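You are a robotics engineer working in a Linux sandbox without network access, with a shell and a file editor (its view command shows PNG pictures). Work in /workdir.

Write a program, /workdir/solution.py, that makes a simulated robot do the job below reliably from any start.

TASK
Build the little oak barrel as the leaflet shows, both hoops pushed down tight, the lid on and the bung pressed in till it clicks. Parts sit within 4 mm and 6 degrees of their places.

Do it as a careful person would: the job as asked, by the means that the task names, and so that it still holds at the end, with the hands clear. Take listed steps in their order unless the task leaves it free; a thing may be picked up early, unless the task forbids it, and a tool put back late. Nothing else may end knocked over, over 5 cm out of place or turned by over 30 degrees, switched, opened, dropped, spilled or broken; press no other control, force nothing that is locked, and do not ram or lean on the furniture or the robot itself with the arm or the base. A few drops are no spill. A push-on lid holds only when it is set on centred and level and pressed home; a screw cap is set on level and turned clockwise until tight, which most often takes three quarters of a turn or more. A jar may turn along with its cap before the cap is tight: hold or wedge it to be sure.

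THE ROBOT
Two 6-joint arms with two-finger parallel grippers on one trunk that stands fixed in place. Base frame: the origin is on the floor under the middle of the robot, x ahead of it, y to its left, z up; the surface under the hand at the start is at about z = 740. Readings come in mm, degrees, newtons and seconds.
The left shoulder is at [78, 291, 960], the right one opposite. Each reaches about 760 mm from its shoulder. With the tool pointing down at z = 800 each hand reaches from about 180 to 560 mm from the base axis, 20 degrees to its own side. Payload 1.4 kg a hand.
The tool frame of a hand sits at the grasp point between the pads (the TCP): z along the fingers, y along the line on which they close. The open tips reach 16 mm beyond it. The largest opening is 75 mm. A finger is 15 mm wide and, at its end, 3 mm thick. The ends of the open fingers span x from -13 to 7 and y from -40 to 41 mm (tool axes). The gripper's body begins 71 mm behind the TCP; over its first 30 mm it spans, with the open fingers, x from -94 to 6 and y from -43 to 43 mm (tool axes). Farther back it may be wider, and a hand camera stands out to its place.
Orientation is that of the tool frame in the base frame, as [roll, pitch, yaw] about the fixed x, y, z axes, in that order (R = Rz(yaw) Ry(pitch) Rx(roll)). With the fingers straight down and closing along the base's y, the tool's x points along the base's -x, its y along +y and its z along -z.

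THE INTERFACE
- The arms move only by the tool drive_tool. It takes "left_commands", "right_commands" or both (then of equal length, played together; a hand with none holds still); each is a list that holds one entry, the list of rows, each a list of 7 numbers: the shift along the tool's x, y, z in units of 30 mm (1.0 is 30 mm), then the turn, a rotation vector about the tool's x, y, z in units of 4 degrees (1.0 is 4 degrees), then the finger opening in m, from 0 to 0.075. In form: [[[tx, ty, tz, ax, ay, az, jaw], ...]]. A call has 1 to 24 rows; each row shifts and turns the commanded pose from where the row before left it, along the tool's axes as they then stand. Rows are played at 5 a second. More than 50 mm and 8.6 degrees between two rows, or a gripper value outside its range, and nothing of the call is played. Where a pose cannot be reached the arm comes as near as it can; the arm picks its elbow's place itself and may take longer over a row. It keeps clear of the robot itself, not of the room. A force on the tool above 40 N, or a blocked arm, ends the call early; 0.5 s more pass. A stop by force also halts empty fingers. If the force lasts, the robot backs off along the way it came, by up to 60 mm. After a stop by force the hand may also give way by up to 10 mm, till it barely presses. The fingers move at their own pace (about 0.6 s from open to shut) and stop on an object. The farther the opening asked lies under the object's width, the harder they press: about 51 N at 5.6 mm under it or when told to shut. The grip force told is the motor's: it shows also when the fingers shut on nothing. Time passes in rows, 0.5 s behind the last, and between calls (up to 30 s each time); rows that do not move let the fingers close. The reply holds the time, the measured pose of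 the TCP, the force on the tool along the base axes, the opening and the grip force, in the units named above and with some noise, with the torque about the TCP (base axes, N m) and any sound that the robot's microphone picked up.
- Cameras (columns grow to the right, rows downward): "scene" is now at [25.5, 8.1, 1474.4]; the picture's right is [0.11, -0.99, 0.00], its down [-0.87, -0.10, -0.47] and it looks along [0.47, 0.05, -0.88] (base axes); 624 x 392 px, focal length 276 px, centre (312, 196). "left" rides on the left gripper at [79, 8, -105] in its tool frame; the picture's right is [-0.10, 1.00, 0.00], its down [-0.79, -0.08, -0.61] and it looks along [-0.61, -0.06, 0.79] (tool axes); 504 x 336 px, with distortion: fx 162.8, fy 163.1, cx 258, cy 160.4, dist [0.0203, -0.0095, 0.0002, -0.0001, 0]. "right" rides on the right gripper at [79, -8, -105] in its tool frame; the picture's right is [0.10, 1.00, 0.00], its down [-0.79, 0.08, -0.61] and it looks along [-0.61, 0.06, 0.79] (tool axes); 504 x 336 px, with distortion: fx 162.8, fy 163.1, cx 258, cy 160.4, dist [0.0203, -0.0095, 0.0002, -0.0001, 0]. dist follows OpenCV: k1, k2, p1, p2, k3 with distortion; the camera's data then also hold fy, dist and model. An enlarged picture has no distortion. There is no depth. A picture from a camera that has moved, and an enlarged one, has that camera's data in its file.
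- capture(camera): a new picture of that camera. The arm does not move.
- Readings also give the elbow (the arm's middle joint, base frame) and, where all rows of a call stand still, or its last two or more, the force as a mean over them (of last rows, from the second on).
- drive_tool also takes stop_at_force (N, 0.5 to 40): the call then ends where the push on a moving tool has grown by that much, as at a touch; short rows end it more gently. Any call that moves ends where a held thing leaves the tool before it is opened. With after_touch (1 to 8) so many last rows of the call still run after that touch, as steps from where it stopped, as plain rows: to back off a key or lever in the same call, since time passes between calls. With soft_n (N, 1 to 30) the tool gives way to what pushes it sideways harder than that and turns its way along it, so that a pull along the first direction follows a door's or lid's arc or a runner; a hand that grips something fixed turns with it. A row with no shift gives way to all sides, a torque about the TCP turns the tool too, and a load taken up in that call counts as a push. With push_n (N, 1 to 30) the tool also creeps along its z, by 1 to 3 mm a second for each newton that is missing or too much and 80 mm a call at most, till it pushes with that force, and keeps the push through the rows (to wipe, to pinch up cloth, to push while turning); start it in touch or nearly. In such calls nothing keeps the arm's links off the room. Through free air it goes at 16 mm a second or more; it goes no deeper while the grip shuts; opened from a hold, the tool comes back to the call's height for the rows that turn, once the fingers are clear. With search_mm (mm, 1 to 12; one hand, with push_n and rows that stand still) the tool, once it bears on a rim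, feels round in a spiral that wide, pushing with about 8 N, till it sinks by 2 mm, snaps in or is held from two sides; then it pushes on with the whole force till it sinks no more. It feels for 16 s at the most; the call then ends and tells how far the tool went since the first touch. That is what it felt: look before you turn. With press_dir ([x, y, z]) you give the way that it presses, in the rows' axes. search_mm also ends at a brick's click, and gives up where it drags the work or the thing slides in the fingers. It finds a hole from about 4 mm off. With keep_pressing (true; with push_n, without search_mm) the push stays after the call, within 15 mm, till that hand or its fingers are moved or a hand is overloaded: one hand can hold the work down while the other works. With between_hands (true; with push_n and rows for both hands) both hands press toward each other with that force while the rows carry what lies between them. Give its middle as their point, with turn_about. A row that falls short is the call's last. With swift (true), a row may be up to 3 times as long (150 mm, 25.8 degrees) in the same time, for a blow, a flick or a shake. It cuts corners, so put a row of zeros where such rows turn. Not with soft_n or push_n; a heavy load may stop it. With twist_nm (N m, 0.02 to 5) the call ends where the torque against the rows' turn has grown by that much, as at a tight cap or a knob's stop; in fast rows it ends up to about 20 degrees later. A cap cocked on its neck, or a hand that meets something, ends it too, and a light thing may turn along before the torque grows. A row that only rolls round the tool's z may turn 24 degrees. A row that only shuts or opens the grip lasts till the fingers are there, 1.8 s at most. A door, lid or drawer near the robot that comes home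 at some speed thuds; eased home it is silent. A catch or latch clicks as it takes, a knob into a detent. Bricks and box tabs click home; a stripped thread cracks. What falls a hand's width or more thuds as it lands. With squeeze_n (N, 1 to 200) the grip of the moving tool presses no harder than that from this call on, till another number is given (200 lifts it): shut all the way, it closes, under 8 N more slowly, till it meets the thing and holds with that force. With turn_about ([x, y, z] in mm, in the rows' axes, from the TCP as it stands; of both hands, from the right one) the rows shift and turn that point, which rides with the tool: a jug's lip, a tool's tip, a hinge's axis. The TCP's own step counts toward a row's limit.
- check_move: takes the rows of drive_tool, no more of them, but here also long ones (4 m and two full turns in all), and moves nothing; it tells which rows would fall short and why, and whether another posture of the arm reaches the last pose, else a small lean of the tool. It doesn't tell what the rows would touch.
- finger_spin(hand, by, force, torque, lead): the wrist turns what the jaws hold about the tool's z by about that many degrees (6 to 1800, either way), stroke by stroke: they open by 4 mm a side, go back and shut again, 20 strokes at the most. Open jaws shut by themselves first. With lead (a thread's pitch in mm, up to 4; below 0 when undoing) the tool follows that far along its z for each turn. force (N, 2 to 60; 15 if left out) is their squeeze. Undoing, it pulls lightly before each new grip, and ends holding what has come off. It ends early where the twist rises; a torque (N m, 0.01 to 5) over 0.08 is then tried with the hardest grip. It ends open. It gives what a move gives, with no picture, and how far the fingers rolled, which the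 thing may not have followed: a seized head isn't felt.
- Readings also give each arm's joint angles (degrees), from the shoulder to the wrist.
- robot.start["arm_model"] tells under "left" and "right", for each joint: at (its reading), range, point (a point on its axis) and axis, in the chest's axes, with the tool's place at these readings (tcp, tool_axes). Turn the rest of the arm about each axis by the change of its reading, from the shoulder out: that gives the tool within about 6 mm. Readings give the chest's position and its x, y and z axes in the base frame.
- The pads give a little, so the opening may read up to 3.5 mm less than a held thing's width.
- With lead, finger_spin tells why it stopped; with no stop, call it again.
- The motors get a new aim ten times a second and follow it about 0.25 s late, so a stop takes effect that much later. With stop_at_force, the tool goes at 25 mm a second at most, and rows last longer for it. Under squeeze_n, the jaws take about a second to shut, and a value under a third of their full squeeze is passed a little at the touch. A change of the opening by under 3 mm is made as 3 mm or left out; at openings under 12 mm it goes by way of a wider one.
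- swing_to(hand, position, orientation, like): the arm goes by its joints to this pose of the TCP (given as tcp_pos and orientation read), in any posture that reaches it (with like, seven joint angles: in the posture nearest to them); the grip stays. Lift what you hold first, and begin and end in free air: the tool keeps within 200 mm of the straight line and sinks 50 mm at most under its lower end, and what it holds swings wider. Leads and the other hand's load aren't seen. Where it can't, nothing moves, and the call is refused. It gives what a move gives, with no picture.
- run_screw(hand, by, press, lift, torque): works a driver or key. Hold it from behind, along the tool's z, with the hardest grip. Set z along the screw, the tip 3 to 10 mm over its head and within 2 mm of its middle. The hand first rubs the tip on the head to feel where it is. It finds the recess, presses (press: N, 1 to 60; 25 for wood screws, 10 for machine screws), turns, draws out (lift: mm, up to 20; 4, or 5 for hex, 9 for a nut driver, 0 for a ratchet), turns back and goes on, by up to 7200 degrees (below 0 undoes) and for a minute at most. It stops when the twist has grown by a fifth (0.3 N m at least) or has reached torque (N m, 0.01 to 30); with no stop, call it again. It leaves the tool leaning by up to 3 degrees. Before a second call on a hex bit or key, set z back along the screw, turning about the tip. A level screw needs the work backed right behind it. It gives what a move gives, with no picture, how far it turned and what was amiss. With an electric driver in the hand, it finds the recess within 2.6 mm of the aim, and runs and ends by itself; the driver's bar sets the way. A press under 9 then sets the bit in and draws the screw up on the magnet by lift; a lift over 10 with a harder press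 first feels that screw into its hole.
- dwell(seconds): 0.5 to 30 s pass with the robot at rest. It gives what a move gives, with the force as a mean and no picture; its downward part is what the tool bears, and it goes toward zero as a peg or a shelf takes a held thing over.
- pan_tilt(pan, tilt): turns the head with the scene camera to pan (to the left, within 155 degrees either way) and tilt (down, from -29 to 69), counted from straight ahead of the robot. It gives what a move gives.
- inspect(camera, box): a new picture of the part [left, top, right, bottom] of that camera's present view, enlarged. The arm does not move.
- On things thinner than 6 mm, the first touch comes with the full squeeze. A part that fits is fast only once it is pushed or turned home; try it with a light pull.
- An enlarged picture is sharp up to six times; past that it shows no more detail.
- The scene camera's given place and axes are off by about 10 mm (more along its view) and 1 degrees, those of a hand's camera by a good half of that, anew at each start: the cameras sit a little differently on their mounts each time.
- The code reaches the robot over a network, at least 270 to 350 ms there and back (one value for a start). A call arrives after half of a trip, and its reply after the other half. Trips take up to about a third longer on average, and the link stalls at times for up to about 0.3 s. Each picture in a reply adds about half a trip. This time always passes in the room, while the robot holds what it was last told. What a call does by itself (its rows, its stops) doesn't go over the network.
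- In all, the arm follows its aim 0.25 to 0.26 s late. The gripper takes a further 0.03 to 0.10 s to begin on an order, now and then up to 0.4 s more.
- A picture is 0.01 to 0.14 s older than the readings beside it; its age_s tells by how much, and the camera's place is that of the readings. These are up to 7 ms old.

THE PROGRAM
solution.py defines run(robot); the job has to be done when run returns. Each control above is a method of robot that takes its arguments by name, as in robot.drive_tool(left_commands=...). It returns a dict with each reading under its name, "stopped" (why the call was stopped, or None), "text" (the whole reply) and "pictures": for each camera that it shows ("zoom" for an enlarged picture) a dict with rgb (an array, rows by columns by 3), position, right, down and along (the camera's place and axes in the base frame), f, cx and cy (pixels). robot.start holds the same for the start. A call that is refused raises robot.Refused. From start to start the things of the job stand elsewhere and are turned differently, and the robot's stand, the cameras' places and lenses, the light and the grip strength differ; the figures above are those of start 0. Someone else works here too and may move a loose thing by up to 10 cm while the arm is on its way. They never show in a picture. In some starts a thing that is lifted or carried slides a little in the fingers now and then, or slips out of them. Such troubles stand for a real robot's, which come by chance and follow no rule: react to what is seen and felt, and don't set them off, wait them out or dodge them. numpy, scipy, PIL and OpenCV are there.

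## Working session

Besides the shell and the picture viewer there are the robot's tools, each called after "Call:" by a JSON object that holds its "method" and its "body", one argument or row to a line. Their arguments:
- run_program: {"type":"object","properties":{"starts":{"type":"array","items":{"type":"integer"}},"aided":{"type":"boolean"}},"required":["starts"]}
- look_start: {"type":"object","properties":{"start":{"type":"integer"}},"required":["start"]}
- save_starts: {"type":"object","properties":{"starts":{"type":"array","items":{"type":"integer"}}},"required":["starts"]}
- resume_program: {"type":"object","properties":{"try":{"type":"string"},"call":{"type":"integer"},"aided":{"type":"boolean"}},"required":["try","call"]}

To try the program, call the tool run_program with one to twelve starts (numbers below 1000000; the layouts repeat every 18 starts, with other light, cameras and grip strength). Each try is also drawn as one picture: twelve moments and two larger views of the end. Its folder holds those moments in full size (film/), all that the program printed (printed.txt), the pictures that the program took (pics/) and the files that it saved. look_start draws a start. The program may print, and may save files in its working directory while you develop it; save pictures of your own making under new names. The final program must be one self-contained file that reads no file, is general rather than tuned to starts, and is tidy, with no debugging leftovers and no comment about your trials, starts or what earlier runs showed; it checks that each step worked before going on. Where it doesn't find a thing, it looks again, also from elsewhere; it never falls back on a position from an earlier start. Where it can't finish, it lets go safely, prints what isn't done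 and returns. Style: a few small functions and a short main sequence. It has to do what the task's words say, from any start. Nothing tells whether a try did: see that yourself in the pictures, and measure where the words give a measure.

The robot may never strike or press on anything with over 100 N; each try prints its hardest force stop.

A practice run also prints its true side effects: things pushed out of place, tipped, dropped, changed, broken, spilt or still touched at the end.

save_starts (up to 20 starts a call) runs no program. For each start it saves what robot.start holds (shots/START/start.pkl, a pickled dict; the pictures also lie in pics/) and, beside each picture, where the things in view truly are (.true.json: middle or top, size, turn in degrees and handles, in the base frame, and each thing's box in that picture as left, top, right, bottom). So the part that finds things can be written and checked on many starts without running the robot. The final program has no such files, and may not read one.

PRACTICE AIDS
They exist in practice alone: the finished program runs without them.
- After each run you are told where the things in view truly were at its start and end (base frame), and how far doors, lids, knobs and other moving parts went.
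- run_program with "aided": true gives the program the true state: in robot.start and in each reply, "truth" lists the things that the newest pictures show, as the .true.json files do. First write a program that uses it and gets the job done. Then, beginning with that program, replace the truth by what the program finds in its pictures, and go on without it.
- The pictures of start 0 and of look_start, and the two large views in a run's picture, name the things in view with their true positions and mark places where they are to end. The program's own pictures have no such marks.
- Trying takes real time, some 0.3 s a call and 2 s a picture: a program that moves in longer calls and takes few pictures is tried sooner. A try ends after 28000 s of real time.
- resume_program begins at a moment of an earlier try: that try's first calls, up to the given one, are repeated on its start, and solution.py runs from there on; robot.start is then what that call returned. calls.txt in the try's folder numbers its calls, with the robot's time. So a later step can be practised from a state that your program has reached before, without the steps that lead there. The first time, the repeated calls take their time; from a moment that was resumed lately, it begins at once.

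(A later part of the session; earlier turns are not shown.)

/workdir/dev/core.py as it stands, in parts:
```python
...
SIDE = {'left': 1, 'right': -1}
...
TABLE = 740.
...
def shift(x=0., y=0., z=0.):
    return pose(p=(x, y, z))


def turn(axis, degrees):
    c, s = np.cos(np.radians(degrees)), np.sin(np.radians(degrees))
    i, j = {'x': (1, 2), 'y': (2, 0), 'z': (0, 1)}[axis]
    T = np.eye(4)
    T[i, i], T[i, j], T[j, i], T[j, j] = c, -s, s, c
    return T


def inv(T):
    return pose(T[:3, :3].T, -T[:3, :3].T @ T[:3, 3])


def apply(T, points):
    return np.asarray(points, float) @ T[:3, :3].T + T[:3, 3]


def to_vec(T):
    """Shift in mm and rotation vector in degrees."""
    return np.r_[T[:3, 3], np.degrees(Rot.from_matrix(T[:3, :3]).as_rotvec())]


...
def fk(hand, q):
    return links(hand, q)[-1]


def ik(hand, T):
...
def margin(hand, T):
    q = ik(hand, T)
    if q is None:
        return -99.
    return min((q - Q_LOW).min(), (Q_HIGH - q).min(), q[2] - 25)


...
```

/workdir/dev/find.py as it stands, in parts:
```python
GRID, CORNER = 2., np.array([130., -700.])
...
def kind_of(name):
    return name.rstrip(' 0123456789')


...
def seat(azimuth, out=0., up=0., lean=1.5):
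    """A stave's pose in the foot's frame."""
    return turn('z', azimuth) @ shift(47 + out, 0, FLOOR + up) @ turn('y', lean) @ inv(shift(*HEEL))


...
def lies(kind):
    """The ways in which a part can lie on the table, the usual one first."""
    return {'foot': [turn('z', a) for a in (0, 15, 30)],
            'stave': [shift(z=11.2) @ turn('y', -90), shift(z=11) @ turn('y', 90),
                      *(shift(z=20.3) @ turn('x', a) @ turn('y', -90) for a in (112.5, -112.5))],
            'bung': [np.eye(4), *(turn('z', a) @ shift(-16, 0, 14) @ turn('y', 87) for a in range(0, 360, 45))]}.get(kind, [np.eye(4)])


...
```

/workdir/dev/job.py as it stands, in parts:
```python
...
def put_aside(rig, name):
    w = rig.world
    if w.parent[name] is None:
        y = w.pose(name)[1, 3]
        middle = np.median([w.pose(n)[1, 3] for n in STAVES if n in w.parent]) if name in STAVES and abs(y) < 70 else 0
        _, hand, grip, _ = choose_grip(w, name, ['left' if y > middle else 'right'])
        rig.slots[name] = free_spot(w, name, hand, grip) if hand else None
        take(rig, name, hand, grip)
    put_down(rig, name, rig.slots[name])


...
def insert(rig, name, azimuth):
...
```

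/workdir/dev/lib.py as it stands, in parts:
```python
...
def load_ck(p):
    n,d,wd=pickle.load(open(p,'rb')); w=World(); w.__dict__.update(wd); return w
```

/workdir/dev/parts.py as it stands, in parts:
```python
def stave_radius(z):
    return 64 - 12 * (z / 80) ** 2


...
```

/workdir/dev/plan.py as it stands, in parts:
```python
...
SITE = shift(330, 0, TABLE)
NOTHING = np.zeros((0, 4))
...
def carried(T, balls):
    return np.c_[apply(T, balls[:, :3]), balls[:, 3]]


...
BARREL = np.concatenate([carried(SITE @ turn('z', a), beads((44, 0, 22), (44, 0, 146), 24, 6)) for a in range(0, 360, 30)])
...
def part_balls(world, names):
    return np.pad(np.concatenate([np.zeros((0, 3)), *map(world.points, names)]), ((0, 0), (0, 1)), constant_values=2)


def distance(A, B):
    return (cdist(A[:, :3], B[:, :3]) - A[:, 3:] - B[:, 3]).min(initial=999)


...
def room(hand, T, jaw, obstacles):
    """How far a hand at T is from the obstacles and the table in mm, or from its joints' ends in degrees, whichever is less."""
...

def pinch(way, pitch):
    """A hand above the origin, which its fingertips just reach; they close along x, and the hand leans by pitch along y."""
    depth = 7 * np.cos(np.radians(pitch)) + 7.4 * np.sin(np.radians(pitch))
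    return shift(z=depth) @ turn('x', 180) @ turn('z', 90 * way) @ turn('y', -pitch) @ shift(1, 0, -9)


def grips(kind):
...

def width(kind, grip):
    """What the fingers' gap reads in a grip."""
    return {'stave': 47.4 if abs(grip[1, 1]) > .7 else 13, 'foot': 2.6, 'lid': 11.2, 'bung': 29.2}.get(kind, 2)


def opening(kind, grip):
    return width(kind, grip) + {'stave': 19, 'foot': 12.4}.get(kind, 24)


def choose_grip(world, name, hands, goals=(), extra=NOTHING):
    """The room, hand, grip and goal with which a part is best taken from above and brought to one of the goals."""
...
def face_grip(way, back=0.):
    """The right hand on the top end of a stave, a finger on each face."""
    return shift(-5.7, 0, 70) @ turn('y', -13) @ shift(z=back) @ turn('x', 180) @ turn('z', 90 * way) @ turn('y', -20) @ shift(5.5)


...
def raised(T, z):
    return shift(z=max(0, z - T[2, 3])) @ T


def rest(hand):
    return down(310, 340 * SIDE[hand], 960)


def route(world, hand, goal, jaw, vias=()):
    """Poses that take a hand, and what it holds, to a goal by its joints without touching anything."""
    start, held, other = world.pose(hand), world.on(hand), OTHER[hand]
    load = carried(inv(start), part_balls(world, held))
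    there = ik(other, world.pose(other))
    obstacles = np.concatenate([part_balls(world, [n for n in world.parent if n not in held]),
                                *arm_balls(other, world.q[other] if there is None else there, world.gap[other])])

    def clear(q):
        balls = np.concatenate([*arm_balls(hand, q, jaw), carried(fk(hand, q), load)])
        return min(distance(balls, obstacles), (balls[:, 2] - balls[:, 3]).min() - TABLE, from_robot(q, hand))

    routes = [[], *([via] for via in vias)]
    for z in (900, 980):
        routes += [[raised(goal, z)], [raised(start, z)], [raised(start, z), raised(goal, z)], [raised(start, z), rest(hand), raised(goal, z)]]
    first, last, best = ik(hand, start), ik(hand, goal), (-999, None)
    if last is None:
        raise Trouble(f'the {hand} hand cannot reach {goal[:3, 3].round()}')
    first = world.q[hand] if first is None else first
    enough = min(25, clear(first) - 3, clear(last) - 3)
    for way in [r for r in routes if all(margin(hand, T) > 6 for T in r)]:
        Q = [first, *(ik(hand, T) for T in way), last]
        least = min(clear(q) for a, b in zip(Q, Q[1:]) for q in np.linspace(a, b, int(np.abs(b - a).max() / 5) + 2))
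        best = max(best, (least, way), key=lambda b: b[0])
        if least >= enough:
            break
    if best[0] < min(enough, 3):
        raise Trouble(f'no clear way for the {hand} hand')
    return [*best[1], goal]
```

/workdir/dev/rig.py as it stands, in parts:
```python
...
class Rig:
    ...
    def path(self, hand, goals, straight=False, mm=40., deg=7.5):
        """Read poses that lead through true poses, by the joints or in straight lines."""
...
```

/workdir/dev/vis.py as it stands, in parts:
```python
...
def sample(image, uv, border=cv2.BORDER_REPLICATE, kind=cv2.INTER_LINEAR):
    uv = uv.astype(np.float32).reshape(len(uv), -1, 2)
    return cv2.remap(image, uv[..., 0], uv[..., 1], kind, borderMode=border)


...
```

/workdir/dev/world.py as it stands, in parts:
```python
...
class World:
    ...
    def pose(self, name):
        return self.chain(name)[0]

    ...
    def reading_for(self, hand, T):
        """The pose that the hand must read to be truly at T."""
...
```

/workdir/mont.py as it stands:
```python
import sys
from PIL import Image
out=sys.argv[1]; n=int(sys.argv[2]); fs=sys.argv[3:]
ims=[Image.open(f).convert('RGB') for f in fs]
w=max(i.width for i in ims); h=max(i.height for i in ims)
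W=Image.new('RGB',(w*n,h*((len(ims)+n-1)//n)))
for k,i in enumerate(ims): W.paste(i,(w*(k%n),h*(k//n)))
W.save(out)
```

```bash
cd /workdir/runs; grep -n "" 024_start3/log.txt | sed -n '/\[17[0-9]\]/,$p' | cut -c1-190 | head -150
```

```text
135:  [170] left camera: lid 99, s1 70, s4 42, bung 97
136:> insert stave 1 270
137:  [173] left camera: foot 70, lid 91, small 93, s0 97, s1 70, s2 97, s6 94, bung 92
138:  [175] left camera: foot 77, lid 99, small 93, s0 84, s1 85, s2 100, s6 60, bung 94
139:  [177] left camera: foot 76, lid 99, small 97, s1 82, s2 95, s6 46, bung 94
140:    [178] left [345.1 -51.4 899.6] short [-0.1 -0.1  1.7] F [1.1, -0.8, 0.1] gap 14.3
141:    [179] left [345.8 -50.9 891. ] short [ 1.2 -0.5  0.6] F [0.2, 2.3, 1.6] gap 14.3
142:    [180] left [346.  -50.9 891.1] short  F [-2.8, 1.7, -0.3] gap 28.1
143:  [182] left camera: foot 78, lid 96, small 100, s1 84, s2 100, s6 16, bung 95, left 100
144:< insert stave 1 270 [ 1.5  1.4 -0.7 -0.2  0.4 -0.4]
145:== staves [183] t=329.6
146:> take stave 5 left [9. 0. 0.]
147:  [185] left camera: s5 100, s7 100, left 100
148:  [187] left camera: s5 100, s7 66, left 93
149:    [188] left [270.  383.8 761.2] short [-0.9 -0.1  0.5] F [-0.1, -0.8, 0.6] gap 66.3
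150:    [189] left [270.  383.5 761.3] short  F [0.8, 0.3, 0.1] gap 47.3
151:  [191] left camera: large 97, small 72, s5 92, s7 100
152:> hand_over stave 5 -1
153:   !! [192] heard: thud / stopped in row 15 (left hand): the held thing left the tool
154:TROUBLE [192] stopped in row 15 (left hand): the held thing left the tool; the commanded pose is now the measured one
155:> survey
156:< follow_barrel [330.4  -0.9 739.   -0.   -0.1  21.5]
157:  [200] scene: s3 100, s4 98
158:  [200] scene: small 85, s7 100
159:  [200] scene: foot 60, lid 93, large 88, bung 89, s0 84, s1 90, s2 70, s6 98
160:== staves [201] t=358.9
161:> hand_over stave 5 -1
162:  [203] left camera: foot 72, lid 85, s3 60, s5 1
163:TROUBLE [203] the stave has slipped
164:    [204] left [328.4 151.1 955.2] short  F [1.3, 0.0, -0.2] gap 16.1
165:> survey
166:< follow_barrel [330.6  -0.8 738.9   0.   -0.2  21.8]
167:  [212] scene: s3 99, s4 99
168:  [212] scene: small 84, s7 99
169:  [212] scene: foot 63, lid 94, large 87, bung 88, s0 82, s1 90, s2 71, s6 98
170:< find scene stave 5 0.71 None [368.7 106.9 751.2] x [-0. -0.  1.] z [-0.5  0.9  0. ]
171:== staves [213] t=382.1
172:> take stave 7 left [9. 0. 0.]
173:  [215] left camera: s7 99, left 100
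174:  [217] left camera: s7 99, left 99
175:    [218] left [311.5 489.3 760.1] short [ 1.9  1.3 -0.9] F [0.3, 0.0, 0.8] gap 65.8
176:    [219] left [311.2 489.2 759.7] short  F [-1.2, -1.0, 2.0] gap 47.3
177:  [221] left camera: small 41, s7 89, s5 97/6
178:> hand_over stave 7 -1
179:  [223] left camera: foot 70, lid 88, s3 62, s7 92, s5 100
180:  [225] right camera: large 84, small 89, s2 83, s7 95
181:  [227] right camera: large 87, small 89, s2 72, s7 93, s5 100
182:    [229] right [327.3  93.1 996.7] short  F [-0.3, -2.1, -0.8] gap 14.3
183:    [230] left [330.2 146.5 956.7] short  F [2.1, -0.2, -0.6] gap 70.2
184:  [232] left camera: foot 67, lid 90, s3 59, s7 98, s5 100
185:  [233] right camera: large 91, small 89, s2 100, s7 70, s5 100
186:> insert stave 7 90
187:  [236] right camera: foot 61, large 97, small 94, s0 48, s1 99, s2 90, s6 52, s7 77, bung 96, s5 97
188:  [238] right camera: foot 70, large 61, small 95, s0 43, s1 95, s2 51, s6 69, s7 70, bung 95, s5 86
189:  [240] right camera: foot 71, lid 100, large 74, small 92, s0 67, s1 97, s6 87, s7 73, bung 92, s5 86
190:    [241] right [305.8  46.5 899.9] short [0.6 0.3 2.1] F [-0.8, -0.1, -0.1] gap 14.3
191:    [242] right [305.9  45.4 890.9] short [0.6 0.2 0.6] F [0.5, 1.1, 4.5] gap 14.3
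192:    [243] right [306.9  47.3 890. ] short  F [0.0, -1.2, 0.6] gap 28.1
193:  [245] right camera: foot 61, lid 100, large 82, small 100, s1 95, s7 85, bung 95, s5 84, right 100
194:< insert stave 7 90 [ 2.2 -2.1 -1.8 -0.3  0.3  0.7]
195:== staves [246] t=439.1
196:> take stave 3 right [9. 0. 0.]
197:  [248] right camera: foot 83, s3 100, s4 100, right 100
198:  [250] right camera: foot 83, s3 99, s4 100, right 94
199:    [251] right [ 274.9 -232.7  760. ] short [ 0.4 -0.4 -0.1] F [-0.7, -0.4, 0.8] gap 66.3
200:    [252] right [ 274.9 -232.9  760.1] short  F [-2.2, -1.9, 0.3] gap 47.3
201:  [254] right camera: foot 73, s1 83, s3 95, s4 88
202:> hand_over stave 3 -1
203:  [256] right camera: foot 77, lid 100, large 92, small 81, s3 80
204:  [258] left camera: lid 97, s1 96, s3 92, s4 51
205:  [260] left camera: lid 98, s3 90, s4 44, bung 100
206:    [262] left [326.1 -90.5 996.6] short  F [-0.5, 1.3, 0.8] gap 14.3
207:    [263] right [ 328.1 -146.9  956.8] short  F [-0.9, 0.2, -0.4] gap 70.5
208:  [265] right camera: foot 71, lid 100, large 93, small 89, s3 94, s7 92
209:  [266] left camera: lid 100, s3 67, s4 38, bung 97
210:> insert stave 3 225
211:  [269] left camera: foot 43, lid 100, large 89, s0 63, s1 99, s2 76, s3 79, s4 69, s6 81, s7 82, bung 89, s5 75
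212:  [271] left camera: foot 59, large 98, s0 52, s1 83, s2 48, s3 79, s4 53, s6 60, s7 82, bung 79, s5 90
213:  [273] left camera: foot 68, large 99, s0 52, s2 48, s3 79, s4 52, s6 53, s7 84, s5 92
214:    [274] left [303.4 -47.7 900.1] short [-0.3 -0.9  2.2] F [-1.0, 0.3, 0.4] gap 14.3
215:    [275] left [304.3 -46.5 891. ] short [ 0.3 -0.5  0.7] F [-3.3, 2.1, 2.0] gap 14.3
216:    [276] left [304.1 -46.8 890.7] short  F [-1.5, 1.3, -0.1] gap 28.1
217:  [278] left camera: foot 55, large 96, s0 12, s2 100, s3 85, s4 53, s7 82, s5 100, left 100
218:< insert stave 3 225 [ 1.1  1.3 -1.  -0.1  0.4 -0.6]
219:== staves [279] t=495.5
220:> take stave 5 left [9. 0. 0.]
221:  [281] left camera: foot 5, large 93, s6 0, s7 8, s5 100, left 88
222:  [283] left camera: foot 4, large 94, s7 6, s5 100, left 81
223:    [284] left [370.2 101.8 759.2] short [-1.2 -0.5 -1. ] F [0.9, 2.3, 2.3] gap 66.0
224:    [285] left [368.3 101.9 758.3] short  F [1.7, 1.7, 3.2] gap 47.3
225:  [287] left camera: foot 6, lid 70, large 88, s7 5, s5 88/3
226:    slid [ 0.3 -3.4  0.2 -0.1  0.2  0.2]
227:> hand_over stave 5 -1
228:  [289] left camera: foot 6, lid 92, s7 0, s5 79
229:  [291] right camera: large 85, small 91, s2 0, s7 0, s5 93
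230:  [293] right camera: large 85, small 91, s2 0, s5 91
231:    [295] right [323.8  90.  996.3] short  F [-1.1, -1.3, -0.3] gap 14.3
232:    [296] left [327.6 145.9 955.8] short  F [-1.3, -0.6, -0.8] gap 70.2
233:  [298] left camera: foot 5, lid 92, s7 2, s5 94
234:  [299] right camera: large 90, small 87, s2 0, s5 69
235:> insert stave 5 135
236:  [302] right camera: foot 2, lid 0, small 93, s0 0, s1 2, s2 0, s3 0, s6 0, s7 5, s5 80
237:TROUBLE [302] the foot is not where it was
238:> survey
239:TROUBLE in recover [304] no clear way for the right hand
240:> survey
241:TROUBLE in recover [305] no clear way for the right hand
242:> survey
243:TROUBLE in recover [306] no clear way for the right hand
244:> survey
245:TROUBLE in recover [306] no clear way for the right hand
246:> survey
247:TROUBLE in recover [306] no clear way for the right hand
248:> let_go
```

```bash
cd /workdir/runs; cut -c1-190 024_start4/log.txt
```

```text
> survey
  [6] scene: 
  [6] scene: 
  [6] scene: 
< find scene foot 0.83 None [320.2 -63.4 740. ] x [ 1.  -0.1  0. ] z [-0. -0.  1.]
< find scene lid 0.89 None [ 542.7 -141.5  740. ] x [ 0.7 -0.7 -0. ] z [-0. -0.  1.]
< find scene large hoop 0.92 None [542.1 142.1 740. ] x [ 1.  0. -0.] z [ 0. -0.  1.]
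< find scene small hoop 0.90 None [551.7 347.8 739.9] x [ 1. -0. -0.] z [0. 0. 1.]
< find scene stave 0 0.98 None [367.7 136.1 751.3] x [-0. -0.  1.] z [-1.  0. -0.]
< find scene stave 1 0.97 None [314.4  48.  751.3] x [-0. -0.  1.] z [-1.  -0.1 -0. ]
< find scene stave 2 0.97 None [ 341.3 -190.7  751.2] x [0. 0. 1.] z [-1.   0.1  0. ]
< find scene stave 3 0.97 None [344.3 222.7 751.3] x [-0. -0.  1.] z [-1.  -0.1 -0. ]
< find scene stave 4 0.96 None [ 312.2 -381.4  751.2] x [ 0. -0.  1.] z [-1.   0.1  0. ]
< find scene stave 5 0.98 None [333.3 335.6 751.3] x [-0. -0.  1.] z [-1.   0.3  0. ]
< find scene stave 6 0.96 None [ 302.4 -305.5  751.2] x [0. 0. 1.] z [-1.  -0.1  0. ]
< find scene stave 7 0.95 None [ 386.9 -493.7  751.2] x [ 0. -0.  1.] z [-1.  -0.2 -0. ]
< find scene bung 0.87 None [ 611.9 -365.7  754. ] x [ 0. -0. -1.] z [ 0.8 -0.6  0.1]
  [9] left camera: foot 85/31, lid 84/36, large 88/26, small 87/20, s0 99/24, s1 73/27, s2 58/37, s3 99/21, s5 100/17, bung 43/46, left 96/14
  [10] right camera: foot 82/22, lid 54/20, large 92/30, small 95/38, s0 52/28, s1 54/25, s2 99/18, s3 68/31, s4 100/16, s6 100/17, s7 99/14, bung 61/12, right 96/6
  [12] left camera: foot 82/6, lid 92/7, large 95/5, small 94/5, s0 88/5, s1 85/6, s2 64/7, s3 100/5, s4 81/9, s5 97/5, s6 51/8, s7 69/10, bung 59/9, left 94, right 68/8
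  [13] right camera: foot 81/5, lid 85/6, large 93/8, small 94/10, s0 61/7, s1 61/6, s2 100/5, s3 57/8, s5 68/9, s6 95/5, bung 53/5, right 87
  [15] left camera: large 90/4, s0 69/4, s3 97/4, s5 100/4, left 90
  [16] right camera: foot 73/3, lid 88/3, s2 76/3, s4 100/3, s6 100/3, s7 99/3, right 88
== foot [17] t=32.1
> take stave 1 left [9. 0. 0.]
  [19] left camera: foot 79, s0 99, s1 100, s3 35, left 94
  [21] left camera: foot 75, s0 100, s1 100, s3 33, left 97
    [22] left [310.5  47.4 759.1] short [-0.   0.1 -1.3] F [-0.3, 0.4, 1.0] gap 66.0
    [23] left [310.3  47.  759.1] short  F [0.0, -0.8, 3.2] gap 47.4
  [25] left camera: foot 91, lid 42, large 100, small 100, s0 100, s1 93, s2 67, s3 53
> put_down stave 1 [380. 400. 751.]
  [27] left camera: small 77, s0 96, s1 93, s3 95, s5 99
    [29] left [380.8 400.3 759.4] short [0.4 0.6 0.9] F [-0.9, -1.2, 0.9] gap 47.3
    [30] left [380.8 400.3 759.4] short  F [-0.1, -0.2, 0.3] gap 66.3
  [32] left camera: s1 100, s3 93, s5 100, left 98
> take bung None None
TROUBLE [33] unsupported operand type(s) for +: 'NoneType' and 'str'
```

```bash
cd /workdir/runs/024_start3; sed -n 275,284p calls.txt; python3 ../../mont.py /tmp/m.png 2 o278.jpg o281.jpg o283.jpg o287.jpg; ls film; cat > /tmp/a.py <<'EOF'
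import sys; sys.path.insert(0,'/workdir/dev')
from lib import *
w=load_ck('/workdir/runs/024_start3/ck_279.pkl')
print(choose_grip(w,'stave 5',['left']))
print({n:w.pose(n)[:3,3].round() for n in w.parent})
EOF
python3 /tmp/a.py
```

```text
275 487.2 s drive_tool
276 488.9 s drive_tool
277 490.9 s drive_tool
278 491.2 s inspect
279 495.5 s drive_tool
280 498.4 s drive_tool
281 498.7 s inspect
282 500.8 s drive_tool
283 501.1 s inspect
284 503.8 s drive_tool
00_0s.png
01_31s.png
02_58s.png
03_80s.png
04_106s.png
05_137s.png
06_184s.png
07_231s.png
08_288s.png
09_359s.png
10_455s.png
11_543s.png
(np.float64(-14.499445629190348), 'left', array([[-0., -0., -1.,  9.],
       [ 0.,  1., -0.,  0.],
       [ 1.,  0., -0.,  0.],
       [ 0.,  0.,  0.,  1.]]), array([[  0.  ,   0.87,  -0.5 , 371.62],
       [  0.01,   0.5 ,   0.87, 102.12],
       [  1.  ,  -0.01,  -0.  , 751.22],
       [  0.  ,   0.  ,   0.  ,   1.  ]]))
{'foot': array([330.,  -1., 739.]), 'lid': array([514., -86., 740.]), 'large hoop': array([494., 155., 740.]), 'small hoop': array([482., 369., 739.]), 'stave 0': array([381., -23., 825.]), 'stave 1': array([352., -53., 824.]), 'stave 2': array([351.,  50., 825.]), 'stave 3': array([309., -53., 822.]), 'stave 4': array([ 396., -354.,  751.]), 'stave 6': array([381.,  21., 825.]), 'stave 7': array([310.,  52., 823.]), 'bung': array([ 423., -122.,  741.]), 'stave 5': array([372., 102., 751.])}
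```

View /tmp/m.png

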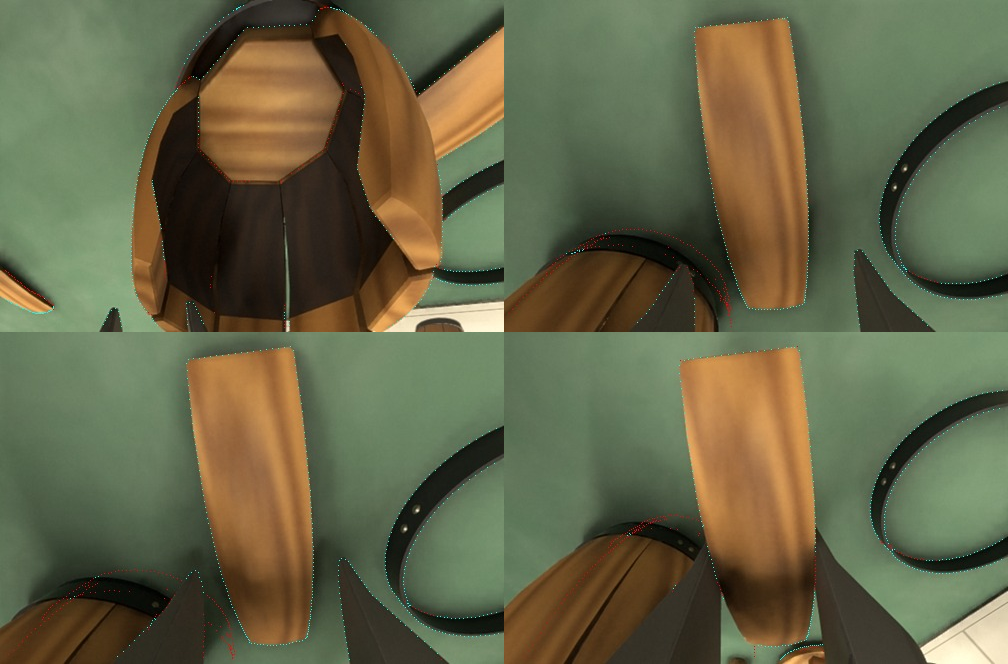

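```bash
cd /workdir/runs; echo 5; grep -B8 -A22 "TROUBLE \[339" 024_start5/log.txt | cut -c1-170; echo; grep -B14 -A32 "TROUBLE \[476" 024_start5/log.txt | cut -c1-170
```

```text
5
== large hoop [331] t=603.1
> place_hoop large hoop
> take large hoop left [59.  3. 24.]
  [333] left camera: large 76, left 97
  [335] left camera: large 82, left 90
    [336] left [581.  153.2 764.7] short [ 0.8 -0.1  1. ] F [4.1, -1.2, -0.2] gap 25.2
    [337] left [580.9 153.1 764.4] short  F [0.3, -0.8, 1.6] gap 1.8
  [339] left camera: foot 47, large 96
TROUBLE [339] no clear way for the left hand
> survey
< follow_barrel [331.2  -0.4 738.8   0.1  -0.1  22.4]
  [347] scene: lid 89, bung 81
  [347] scene: small 80
  [347] scene: foot 62, s0 95, s1 94, s2 92, s3 98, s4 97, s5 99, s6 96, s7 98
== large hoop [348] t=632.4
> place_hoop large hoop
  [350] left camera: foot 62, lid 75, large 85, s0 89, s1 94, s2 86, s3 100, s4 86, s5 100, s6 98, s7 100
  [351] scene: foot 49, lid 91, large 77, s0 98, s1 98, s2 88, s3 98, s4 100, s5 95, s6 73, s7 95
  [353] left camera: foot 76, lid 75, large 80, s0 76, s1 97, s2 87, s3 98, s4 87, s5 100, s6 83, s7 96
    [355] left [385.1  24.6 920.4] short [-0.   0.4 -0.1] F [-0.3, -0.2, -0.7] gap 1.8
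    [356] left [385.1  24.6 920.4] short  F [0.5, 0.4, -1.1] gap 11.8
  [358] left camera: foot 19, lid 79, large 77, s0 96, s2 81, s3 75, s5 70, s6 85, s7 100, left 90
  [360] scene: foot 35, large 64, s0 95, s1 90, s2 67, s3 100, s4 73, s5 76, s6 97, s7 57
< leave left large hoop [ -0.1  -0.5 117.2  -0.3   0.3  -0. ]
== large hoop [360] t=651.2
> press_hoop large hoop
  [363] left camera: foot 49, lid 21, large 67, s0 69, s1 94, s2 91, s4 81, s5 81, s7 95, left 94
  [364] right camera: foot 59, large 79, s1 100, s2 89, s4 67, s5 100, s7 85, left 23, right 79
   !! [366] stopped in row 15 (left hand): touch
    [366] left [285.6  64.4 886.6] short [-2.3  2.2 10.5] F [-1.3, 3.9, 6.5] gap 29.8
    [366] right [377.  -65.6 887.5] short [ 1.6 -2.8 11.4] F [-1.2, -2.4, 2.2] gap 30.2

> take bung right [ 0.  3. 34.]
  [460] right camera: bung 98
  [462] right camera: bung 89, right 59
    [463] right [ 486.3 -423.7  773.8] short [-0.6 -0.8 -0.9] F [-0.4, 0.5, 0.9] gap 53.2
    [464] right [ 486.3 -423.4  773.7] short  F [1.2, -0.4, 1.0] gap 29.2
  [466] right camera: bung 82
  [469] right camera: lid 75, large 81, small 65, s2 62, s5 59, s7 31, bung 43
  [470] scene: lid 13, large 24, small 17, s4 0, s5 2, bung 75
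  [472] right camera: lid 70, large 50, small 55, bung 48
  [474] right camera: lid 71, large 68, small 57, bung 56
   !! [475] stopped in row 7 (right hand): touch
    [475] right [329.9  -2.  947.1] short [ 2.  -1.9  8.4] F [-1.8, -1.0, 0.9] gap 29.2
   !! [476] stopped in row 5 (right hand): touch
    [476] right [329.7  -1.4 947.1] short [ 1.9 -1.2  8.4] F [-1.4, -2.1, 2.0] gap 29.2
TROUBLE [476] something is in the way of the right hand
> survey
< follow_barrel [330.7   0.  739.4   0.    0.1  23. ]
  [484] scene: 
  [484] scene: 
  [484] scene: foot 49
== bung [485] t=878.0
> place_bung bung
  [487] right camera: lid 83, large 84, small 65, s2 73, s5 71, s7 64, bung 57
  [488] scene: lid 68, large 79, small 53, s4 77, s5 33
  [490] right camera: lid 69, large 77, small 65, bung 47
  [492] right camera: lid 67, large 86, small 65, bung 55
    [493] right [328.4   1.4 942. ] short [0.1 0.5 1.7] F [0.4, 2.1, 5.8] gap 29.2
   !! [494] heard: snap
    [494] right [327.4   0.  931.1] short [-0.9 -0.9 10.3] F [-2.0, -0.8, 26.8] gap 29.2
    [495] right [328.2   1.1 935.8] short  F [-0.1, 0.5, 0.8] gap 42.2
  [497] right camera: lid 88, right 58
  [499] scene: foot 41, lid 86, large 86, small 72, s2 74, s4 68, s5 70, s7 65
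< leave right bung [ 0.  -0.   4.6  0.   0.   0. ]
> let_go
```

```bash
cd /workdir/runs; echo 6; grep -B6 -A14 "TROUBLE \[410" 024_start6/log.txt | cut -c1-170; echo 9; grep -B12 -A22 "TROUBLE \[471" 024_start9/log.txt | cut -c1-170; echo 14;  grep -B24 -A12 "TROUBLE \[397" 024_start14/log.txt | cut -c1-170
```

```text
6
  [406] scene: foot 43, lid 98, large 88, small 52, s0 56, s1 100, s2 82, s3 95, s4 89, s5 76, s6 80, s7 81
== lid [406] t=715.5
> place_lid lid
> take lid right [-32.   3.  35.]
  [408] right camera: lid 98, bung 77
  [410] right camera: lid 0, right 60
TROUBLE [410] the lid is not where it was
> survey
< follow_barrel [327.9  -0.8 738.9   0.1  -0.1  22.7]
  [418] scene: bung 88
  [418] scene: 
  [418] scene: foot 61, lid 0
< find scene lid 0.91 None [ 497.9 -146.5  740. ] x [0.7 0.7 0. ] z [-0. -0.  1.]
== lid [419] t=737.1
> place_lid lid
> take lid right [-32.   1.  34.]
  [421] right camera: lid 96, right 76
  [423] right camera: lid 98, right 78
    [424] right [ 473.8 -167.2  774.1] short [ 0.   0.8 -0.2] F [-0.2, 0.3, 1.1] gap 35.5
    [425] right [ 473.8 -167.1  773.8] short  F [0.1, -0.7, 2.0] gap 11.5
  [427] right camera: lid 83
9
  [459] right camera: lid 98, large 90, small 62, right 92
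  [461] scene: foot 34, lid 29, large 38, small 35, s0 20, s1 71, s3 22, s6 7
< leave right lid [ -0.5   0.2 158.2  -0.    0.  -45.1]
== bung [461] t=821.5
> place_bung bung
> take bung right [-2.  3. 34.]
  [463] right camera: bung 96
  [465] right camera: bung 96, right 84
    [466] right [ 558.3 -345.7  774.9] short [-0.3  0.8  0. ] F [0.2, -0.5, -0.1] gap 53.4
    [467] right [ 558.5 -345.7  774.6] short  F [0.5, -1.2, 3.4] gap 29.1
  [469] right camera: bung 84
  [471] right camera: foot 0, lid 79, large 79, small 64, s1 55, s3 69, s6 75, bung 34
TROUBLE [471] the bung has slipped
> survey
< follow_barrel [329.6   0.2 739.1  -0.1   0.1  22.2]
  [478] scene: 
  [478] scene: 
  [478] scene: foot 55
== bung [479] t=854.1
> place_bung bung
  [481] right camera: foot 0, lid 84, large 86, small 67, s1 66, s3 75, s6 78, bung 41
  [482] scene: lid 40, large 83, small 58, s0 74, s6 61
  [484] right camera: lid 67, large 88, small 63, bung 31
  [486] right camera: lid 68, large 88, small 62, bung 4
    [487] right [324.7   2.7 945.8] short [-0.  -0.3  1.6] F [0.5, 1.3, 2.9] gap 29.1
   !! [488] heard: snap
    [488] right [324.1   3.1 934.1] short [-0.5  0.1  9.5] F [-0.4, 0.4, 20.5] gap 29.1
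    [489] right [324.5   2.6 936.4] short  F [0.3, -0.2, 0.0] gap 42.1
  [491] right camera: lid 81, right 50
  [493] scene: foot 37, lid 79, large 86, small 62, s0 67, s1 77, s3 43, s6 78
< leave right bung [-0.  -0.   4.6  0.   0.   0. ]
> let_go
14
  [370] left camera: foot 0, lid 88, large 71, small 93, s0 100, s1 73, s2 69, s3 90, s4 100, s5 92, s6 94, s7 73
    [372] left [316.9 -51.9 923.7] short [-0.9  0.3  0. ] F [0.7, -1.4, -0.5] gap 1.7
    [373] left [317.6 -54.7 924.2] short  F [-0.9, 1.5, -0.2] gap 11.8
  [375] left camera: foot 61, large 69, small 66, s0 90, s1 47, s2 78, s3 95, s4 100, s5 100, s6 71, s7 90, bung 80, left 92
  [377] scene: foot 34, large 75, small 74, s0 100, s1 59, s2 82, s3 85, s4 100, s5 92, s6 78, s7 78
< leave left small hoop [  0.6  -0.2 140.8  -0.5  -2.4   0. ]
== small hoop [377] t=658.7
> press_hoop small hoop
  [380] left camera: foot 40, large 74, small 59, s0 61, s1 74, s2 61, s4 47, s6 60, s7 93, bung 43, left 85, right 68
  [381] right camera: foot 27, large 47, small 14, s1 100, s2 76, s3 100, s5 96, s6 76, s7 100, left 32, right 92
    [383] left [286.8  60.3 910.4] short [-2.7  2.1  9.9] F [-0.5, 6.6, 22.6] gap 29.7
    [383] right [371.1 -60.8 911.5] short [ 0.1 -2.8 10.8] F [4.9, -3.2, 18.1] gap 30.2
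  [385] left camera: foot 36, large 89, small 83, s0 100, s1 78, s2 39, s3 95, s4 94, s5 92, s6 71, s7 90, bung 95, left 89
  [386] right camera: foot 38, large 69, small 74, s0 59, s1 85, s2 90, s3 95, s4 95, s5 81, s6 77, s7 100, right 96
< press_rim small hoop 35 False [  0.3  -0.1 143.7  -0.7  -3.1  -0. ]
  [389] left camera: foot 49, large 42, small 53, s1 45, s2 100, s3 81, s4 63, s5 100, s6 100, s7 85, bung 84, left 83, right 69
  [390] right camera: foot 0, large 74, small 48, s0 37, s1 75, s2 95, s3 21, s4 0, s6 87, s7 76, bung 67, right 100
    [392] left [375.2  54.5 912.3] short [-0.2  2.  11.4] F [4.8, 1.2, 19.9] gap 29.7
    [392] right [281.  -57.2 906.6] short [-3.3 -0.8  6.3] F [-0.2, -6.3, 21.7] gap 30.2
  [394] left camera: foot 44, large 85, small 77, s0 95, s1 48, s2 100, s3 49, s4 45, s5 95, s6 95, s7 39, left 87, right 83
  [395] right camera: foot 14, large 75, small 68, s0 0, s1 16, s2 95, s3 42, s4 0, s5 48, s6 88, s7 74, bung 20, right 94
< press_rim small hoop -40.0 True [  0.1  -0.5 143.5  -1.8  -2.   -0. ]
   !! [396] right hand out of reach, approached as far as the arm can: row 5 (row 5: the arm would meet the other arm; short by 4.0 mm and 3.0 degrees)
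   !! [397] left hand out of reach, approached as far as the arm can: row 1 (row 1: the arm would meet the other arm; short by 5.0 mm and 4.0 degrees) / right hand out of
TROUBLE [397] stopped in row 1 (left hand): the arm was blocked (arm near the other arm); the commanded pose is now the measured one
> survey
< follow_barrel [329.2   0.1 739.    0.1  -0.2  22.8]
  [405] scene: lid 89
  [405] scene: 
  [405] scene: foot 56, bung 78
== small hoop [406] t=710.4
> press_hoop small hoop
  [409] left camera: foot 23, large 91, small 63, s0 100, s1 87, s2 41, s4 95, s5 79, s6 83, s7 86, bung 83, left 86
  [410] right camera: foot 53/3, large 72, small 63, s0 68, s1 100, s2 88, s3 100, s5 68, s6 76, s7 100, right 97
    [412] left [278.5  54.6 909.2] short [-5.1 -0.2  8.8] F [-0.8, 6.1, 22.3] gap 29.7
    [412] right [373.2 -57.8 911. ] short [-1.5 -3.8 10.1] F [2.1, -2.2, 15.7] gap 30.2
  [414] left camera: foot 48, large 89, small 71, s0 100, s1 87, s2 40, s3 82, s4 94, s5 93, s6 76, s7 90, bung 92, left 84
```

```bash
cd /workdir/runs; python3 ../mont.py /tmp/m.png 3 024_start5/o466.jpg 024_start5/o469.jpg 024_start5/o474.jpg 024_start9/o471.jpg 024_start9/o484.jpg 024_start9/o486.jpg
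```

```text
(no output)
```

View /tmp/m.png

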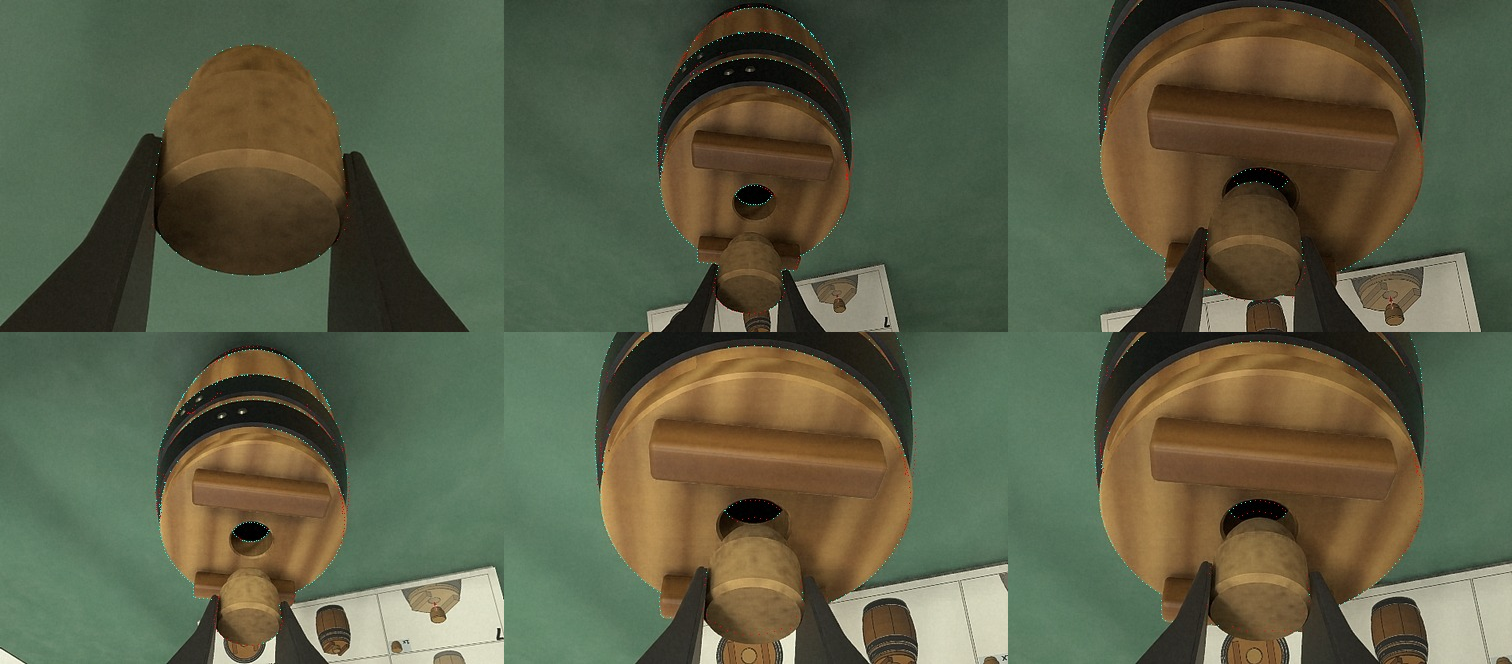

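```bash
cd /workdir/dev; cat > /tmp/a.py <<'EOF'
import sys; sys.path.insert(0,'/workdir/dev')
from lib import *
class Trouble(Exception): pass
w=load_ck('/workdir/runs/024_start3/ck_279.pkl')
F=SITE@turn('z',22.5)
print('taker right: world azimuth, way: margin over / seat, room')
for a in range(0,360,45):
    row=[]
    for way in (1,-1):
        row.append([round(min(margin('right',F@seat(a,o,u)@face_grip(way)) for o,u in ((40,45),(14,30),(0,0),(-10,45)))), round(min(room('right',F@seat(a,o,u)@face_grip(way),28,NOTHING) for o,u in ((40,45),(14,30),(0,0))))])
    print((a+22.5+180)%360-180,row)
EOF
python3 /tmp/a.py; cd ../runs; for s in 3 5 6 7 8 9 10 11 12 13 14; do grep -E "^> (insert|hand_over|take stave|put_down)" 024_start$s/log.txt | awk '{printf "%s ", ($2=="take"? substr($5,1,1) : ($2=="put_down"? "P":$5))}'; echo; done
```

```text
taker right: world azimuth, way: margin over / seat, room
22.5 [[29, 29], [-2, -100]]
67.5 [[5, 5], [27, 27]]
112.5 [[-41, -139], [40, 40]]
157.5 [[-48, -147], [35, 38]]
-157.5 [[-9, -103], [13, 19]]
-112.5 [[10, 15], [-7, -101]]
-67.5 [[32, 36], [-42, -141]]
-22.5 [[41, 41], [-47, -145]]
r P P l 1 0 r 1 315 l -1 45 r -1 270 l -1 -1 l -1 90 r -1 225 l -1 135 
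l P l P P l 1 0 r 1 315 l -1 45 r -1 270 l -1 90 r -1 225 l -1 135 r -1 180 
l P P l 1 0 r 1 315 l -1 45 r -1 270 l -1 90 r -1 225 l -1 135 r -1 180 
r P P P l 1 0 r 1 315 l -1 45 r -1 270 l -1 90 r -1 225 l -1 135 r -1 180 
l P P l 1 0 r 1 315 l -1 45 r -1 270 l -1 90 r -1 225 l -1 135 r -1 180 
r P l P P l l 1 0 r 1 315 l -1 45 r -1 270 l -1 90 r -1 225 l -1 135 r -1 180 
P r P r P P l 1 0 r 1 315 l -1 45 r -1 270 l -1 90 r -1 225 l -1 135 r -1 180 
P r P P l 1 0 r 1 315 l -1 45 r -1 270 l -1 90 r -1 225 l -1 135 r -1 180 
r r P P l 1 0 r 1 315 l -1 45 r -1 270 l -1 90 r -1 225 l -1 135 r -1 180 
r P P l 1 0 r 1 315 l -1 45 r -1 270 l -1 90 r -1 225 l -1 135 r -1 180 
l P P l 1 0 r 1 315 l -1 45 r -1 270 l -1 90 r -1 225 l -1 135 r -1 180 
```

```bash
cd /workdir/dev; mkdir -p old/v024; cp core.py vis.py parts.py world.py find.py plan.py rig.py job.py dbg.py old/v024/; python3 - <<'EOF'
import re
def sub(f, a, b, n=1):
    s=open(f).read()
    assert s.count(a)>=1, (f,a)
    open(f,'w').write(s.replace(a,b) if n==0 else s.replace(a,b,n))
def cut(f, name, new):
    s=open(f).read()
    m=re.search(rf'^def {name}\(.*?(?=^\S|\Z)', s, re.S|re.M) if False else None
    i=s.index(f'\ndef {name}(')+1
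    m=re.search(r'\n\n\n(?=\S)', s[i:])
    j=i+m.start()+1 if m else len(s)
    open(f,'w').write(s[:i]+new.strip('\n')+'\n'+s[j:])
open('ed.py','w').write('''import re
def sub(f, a, b, n=1):
    s=open(f).read()
    assert s.count(a)>=1, (f,a)
    open(f,'w').write(s.replace(a,b) if n==0 else s.replace(a,b,n))
def cut(f, name, new):
    s=open(f).read()
    i=s.index(f'\\ndef {name}(')+1
    m=re.search(r'\\n\\n\\n(?=\\S)', s[i:])
    j=i+m.start()+1 if m else len(s)
    if new.strip():
        open(f,'w').write(s[:i]+new.strip('\\n')+'\\n'+s[j:])
    else:
        open(f,'w').write(s[:i]+s[j+2:])
''')

cut('plan.py','pinch','''
def pinch(way, pitch):
    """A hand above the origin, which its fingertips just reach; they close along x, and the hand leans by pitch along y."""
    depth = 7 * np.cos(np.radians(pitch)) + max(np.sin(np.radians(pitch)) * np.array([7.4, -3.5]))
    return shift(z=depth) @ turn('x', 180) @ turn('z', 90 * way) @ turn('y', -pitch) @ shift(1, 0, -9)
''')
cut('plan.py','grips','''
def grips(kind, awkward=False):
    """The hand's poses in a part's frame by which it can be taken, the best first. Awkward ones serve only to move it."""
    across = lambda z: [shift(x, 0, z) @ turn('y', a) @ turn('z', 90) for x, a in ((-7, 90), (9.5, -90))]
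    spots = {'stave': across(0) + [shift(4.7, -4 * s) @ turn('x', -90 * s) for s in (1, -1)],
             'foot': [turn('z', a) @ shift(55.9, 0, 11) @ turn('y', 13.5) for a in range(0, 360, 45)],
             'large hoop': [turn('z', a) @ shift(62, 0, 7) @ turn('y', -9.3) for a in range(0, 360, 20)],
             'small hoop': [turn('z', a) @ shift(57.4, 0, 7) @ turn('y', -14) for a in range(0, 360, 20)],
             'lid': [shift(x, 0, 18) for x in (-32.2, 32.2)],
             'bung': [turn('z', a) @ shift(z=17) for a in range(0, 180, 18)]}[kind]
    pitches = {'stave': (0, -8, -15), 'bung': (15, 0, 28, 40, 52, 60)}.get(kind, (15, 0, 28, 40))
    choices = [(spot, pitch) for pitch in pitches for spot in spots]
    if awkward:
        spots += [spot for z in (28, -28, 55, -55) for spot in across(z) if kind == 'stave']
        choices += [(spot, pitch) for pitch in (0, -15, 15, -30, 30, -42) for spot in spots]
    return [spot @ pinch(way, pitch) for spot, pitch in choices for way in (1, -1)]
''')
cut('plan.py','width','''
def width(kind, grip):
    """What the fingers' gap reads in a grip."""
    if kind == 'stave':
        return .74 * stave_radius(.87 * apply(grip, (0, 0, 9))[2]) if abs(grip[1, 1]) > .7 else 13
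    return {'foot': 2.6, 'lid': 11.2, 'bung': 29.2}.get(kind, 2)
''')
cut('plan.py','choose_grip','''
def from_above(kind, T, awkward=False):
    """The grips that are open to a part lying at T."""
    return [g for g in grips(kind, awkward) if (T @ g)[2, 2] < -.65 and abs((T @ g)[2, 1]) < (.5 if kind == 'stave' else .3)]


def choose_grip(world, name, hands=SIDE, goals=(), extra=NOTHING, awkward=False):
    """The room, hand and grip with which a part is best taken, so that it can be brought to one of the goals."""
    kind, T = kind_of(name), world.pose(name)
    obstacles = np.r_[part_balls(world, [n for n in world.parent if n != name]), extra]
    usable = from_above(kind, T, awkward)
    options = [(min(room(h, T @ g, opening(kind, g), obstacles), 22) - rank, h, g)
               for h in hands for g, rank in zip(usable, np.linspace(0, 4, len(usable)))]
    best = (-99, None, None)
    for free, hand, grip in sorted(options, key=lambda o: -o[0]):
        if free <= best[0]:
            break
        free = min(free, max((room(hand, G @ grip, 30, NOTHING) for G in goals), default=free),
                   *(room(hand, shift(z=z) @ T @ grip, opening(kind, grip), obstacles) for z in (35, 70)))
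        if free > best[0]:
            best = (free, hand, grip)
    return best
''')
cut('plan.py','free_spot','''
def free_spot(world, name):
    """A place on the mat for a part in the hand, where it is out of the way and can be taken again."""
    kind, T, hand, grip = kind_of(name), world.pose(name), world.parent[name], inv(world.local[name])
    lie = min(lies(kind), key=lambda L: np.linalg.norm(L[2, :3] - T[2, :3]))
    obstacles = np.r_[part_balls(world, [n for n in world.parent if n != name]), BARREL]
    own, mat = carried(inv(T), part_balls(world, [name])), cv2.erode(world.mat, np.ones((21, 21)), borderValue=0)
    again = from_above(kind, lie)[:2] if kind == 'stave' else [grip]
    level = shift(z=TABLE) @ turn('z', to_vec(T @ inv(lie))[5]) @ lie
    spots = [shift(x, y * SIDE[hand]) @ turn('z', a) @ level for x in range(240, 560, 20) for y in range(140, 580, 20) for a in range(-90, 91, 30)]
    for G in sorted(spots, key=lambda G: np.linalg.norm(to_vec(inv(T) @ G))):
        balls = carried(G, own)
        if (sample(mat, ((balls[:, :2] - CORNER) / GRID)[:, ::-1]).min() and distance(balls, obstacles) > 22
                and min(room(hand, shift(z=z) @ G @ grip, opening(kind, grip), obstacles) for z in (0, 70)) > 14
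                and max(room(hand, G @ g, opening(kind, g), obstacles) for g in again) > 18):
            return G
    raise Trouble(f'no room to put the {kind} aside')
''')
s=open('plan.py').read()
i=s.index("    routes = [[], *([via]")
s=s[:i]+'''    first, last, best = ik(hand, start), ik(hand, goal), (-999, None)
    if last is None:
        raise Trouble(f'the {hand} hand cannot reach {goal[:3, 3].round()}')
    first = world.q[hand] if first is None else first
    enough, random = min(25, clear(first) - 3, clear(last) - 3), np.random.default_rng(0)
    plain = [[], *([via] for via in vias)]
    for z in (900, 980):
        plain += [[raised(goal, z)], [raised(start, z)], [raised(start, z), raised(goal, z)], [rest(hand)], [raised(start, z), rest(hand), raised(goal, z)]]
    odd = ([fk(hand, first + (last - first) * t + random.normal(0, 16, 6)) for t in stops] for stops in [(.5,), (.3,), (.7,), (.2, .8)] * 100)
    for ways, wanted in ((plain, enough), (odd, min(enough, 10))):
        for way in ways:
            if best[0] >= wanted:
                break
            if all(margin(hand, T) > 6 for T in way):
                Q = [first, *(ik(hand, T) for T in way), last]
                least = min(clear(q) for a, b in zip(Q, Q[1:]) for q in np.linspace(a, b, int(np.abs(b - a).max() / 5) + 2))
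                best = max(best, (least, way), key=lambda b: b[0])
    if best[0] < min(enough, 3):
        raise Trouble(f'no clear way for the {hand} hand')
    return [*best[1], goal]
'''
open('plan.py','w').write(s)
EOF
cat > /tmp/a.py <<'EOF'
import sys; sys.path.insert(0,'/workdir/dev')
from lib import *
class Trouble(Exception): pass
w=load_ck('/workdir/runs/024_start3/ck_279.pkl')
t=time.time(); print(choose_grip(w,'stave 5')[:2], choose_grip(w,'stave 5',awkward=True), time.time()-t)
w=load_ck('/workdir/runs/024_start3/ck_t302.pkl')
print(w.pose('right')[:3,3])
for up in (0,45,90):
    w.q['right']=ik('right',w.reading_for('right',shift(z=45*(up>0))@w.pose('right')))
    t=time.time(); print([T[:3,3] for T in route(w,'right',rest('right'),0)], time.time()-t)
EOF
python3 /tmp/a.py
```

```text
(np.float64(-20.42478566648155), 'left') (np.float64(18.73846153846154), 'left', array([[-0.5 ,  0.  , -0.87, 10.06],
       [ 0.  ,  1.  , -0.  ,  0.  ],
       [ 0.87, -0.  , -0.5 , 60.37],
       [ 0.  ,  0.  ,  0.  ,  1.  ]])) 0.07999134063720703
[244.04  30.22 935.5 ]
[array([ 192.44, -130.29,  959.37]), array([ 310., -340.,  960.])] 0.4243967533111572
[array([ 195.11, -182.88,  987.36]), array([ 310., -340.,  960.])] 0.9799685478210449
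[array([ 215.41, -160.37,  988.32]), array([ 310., -340.,  960.])] 1.215468168258667
```

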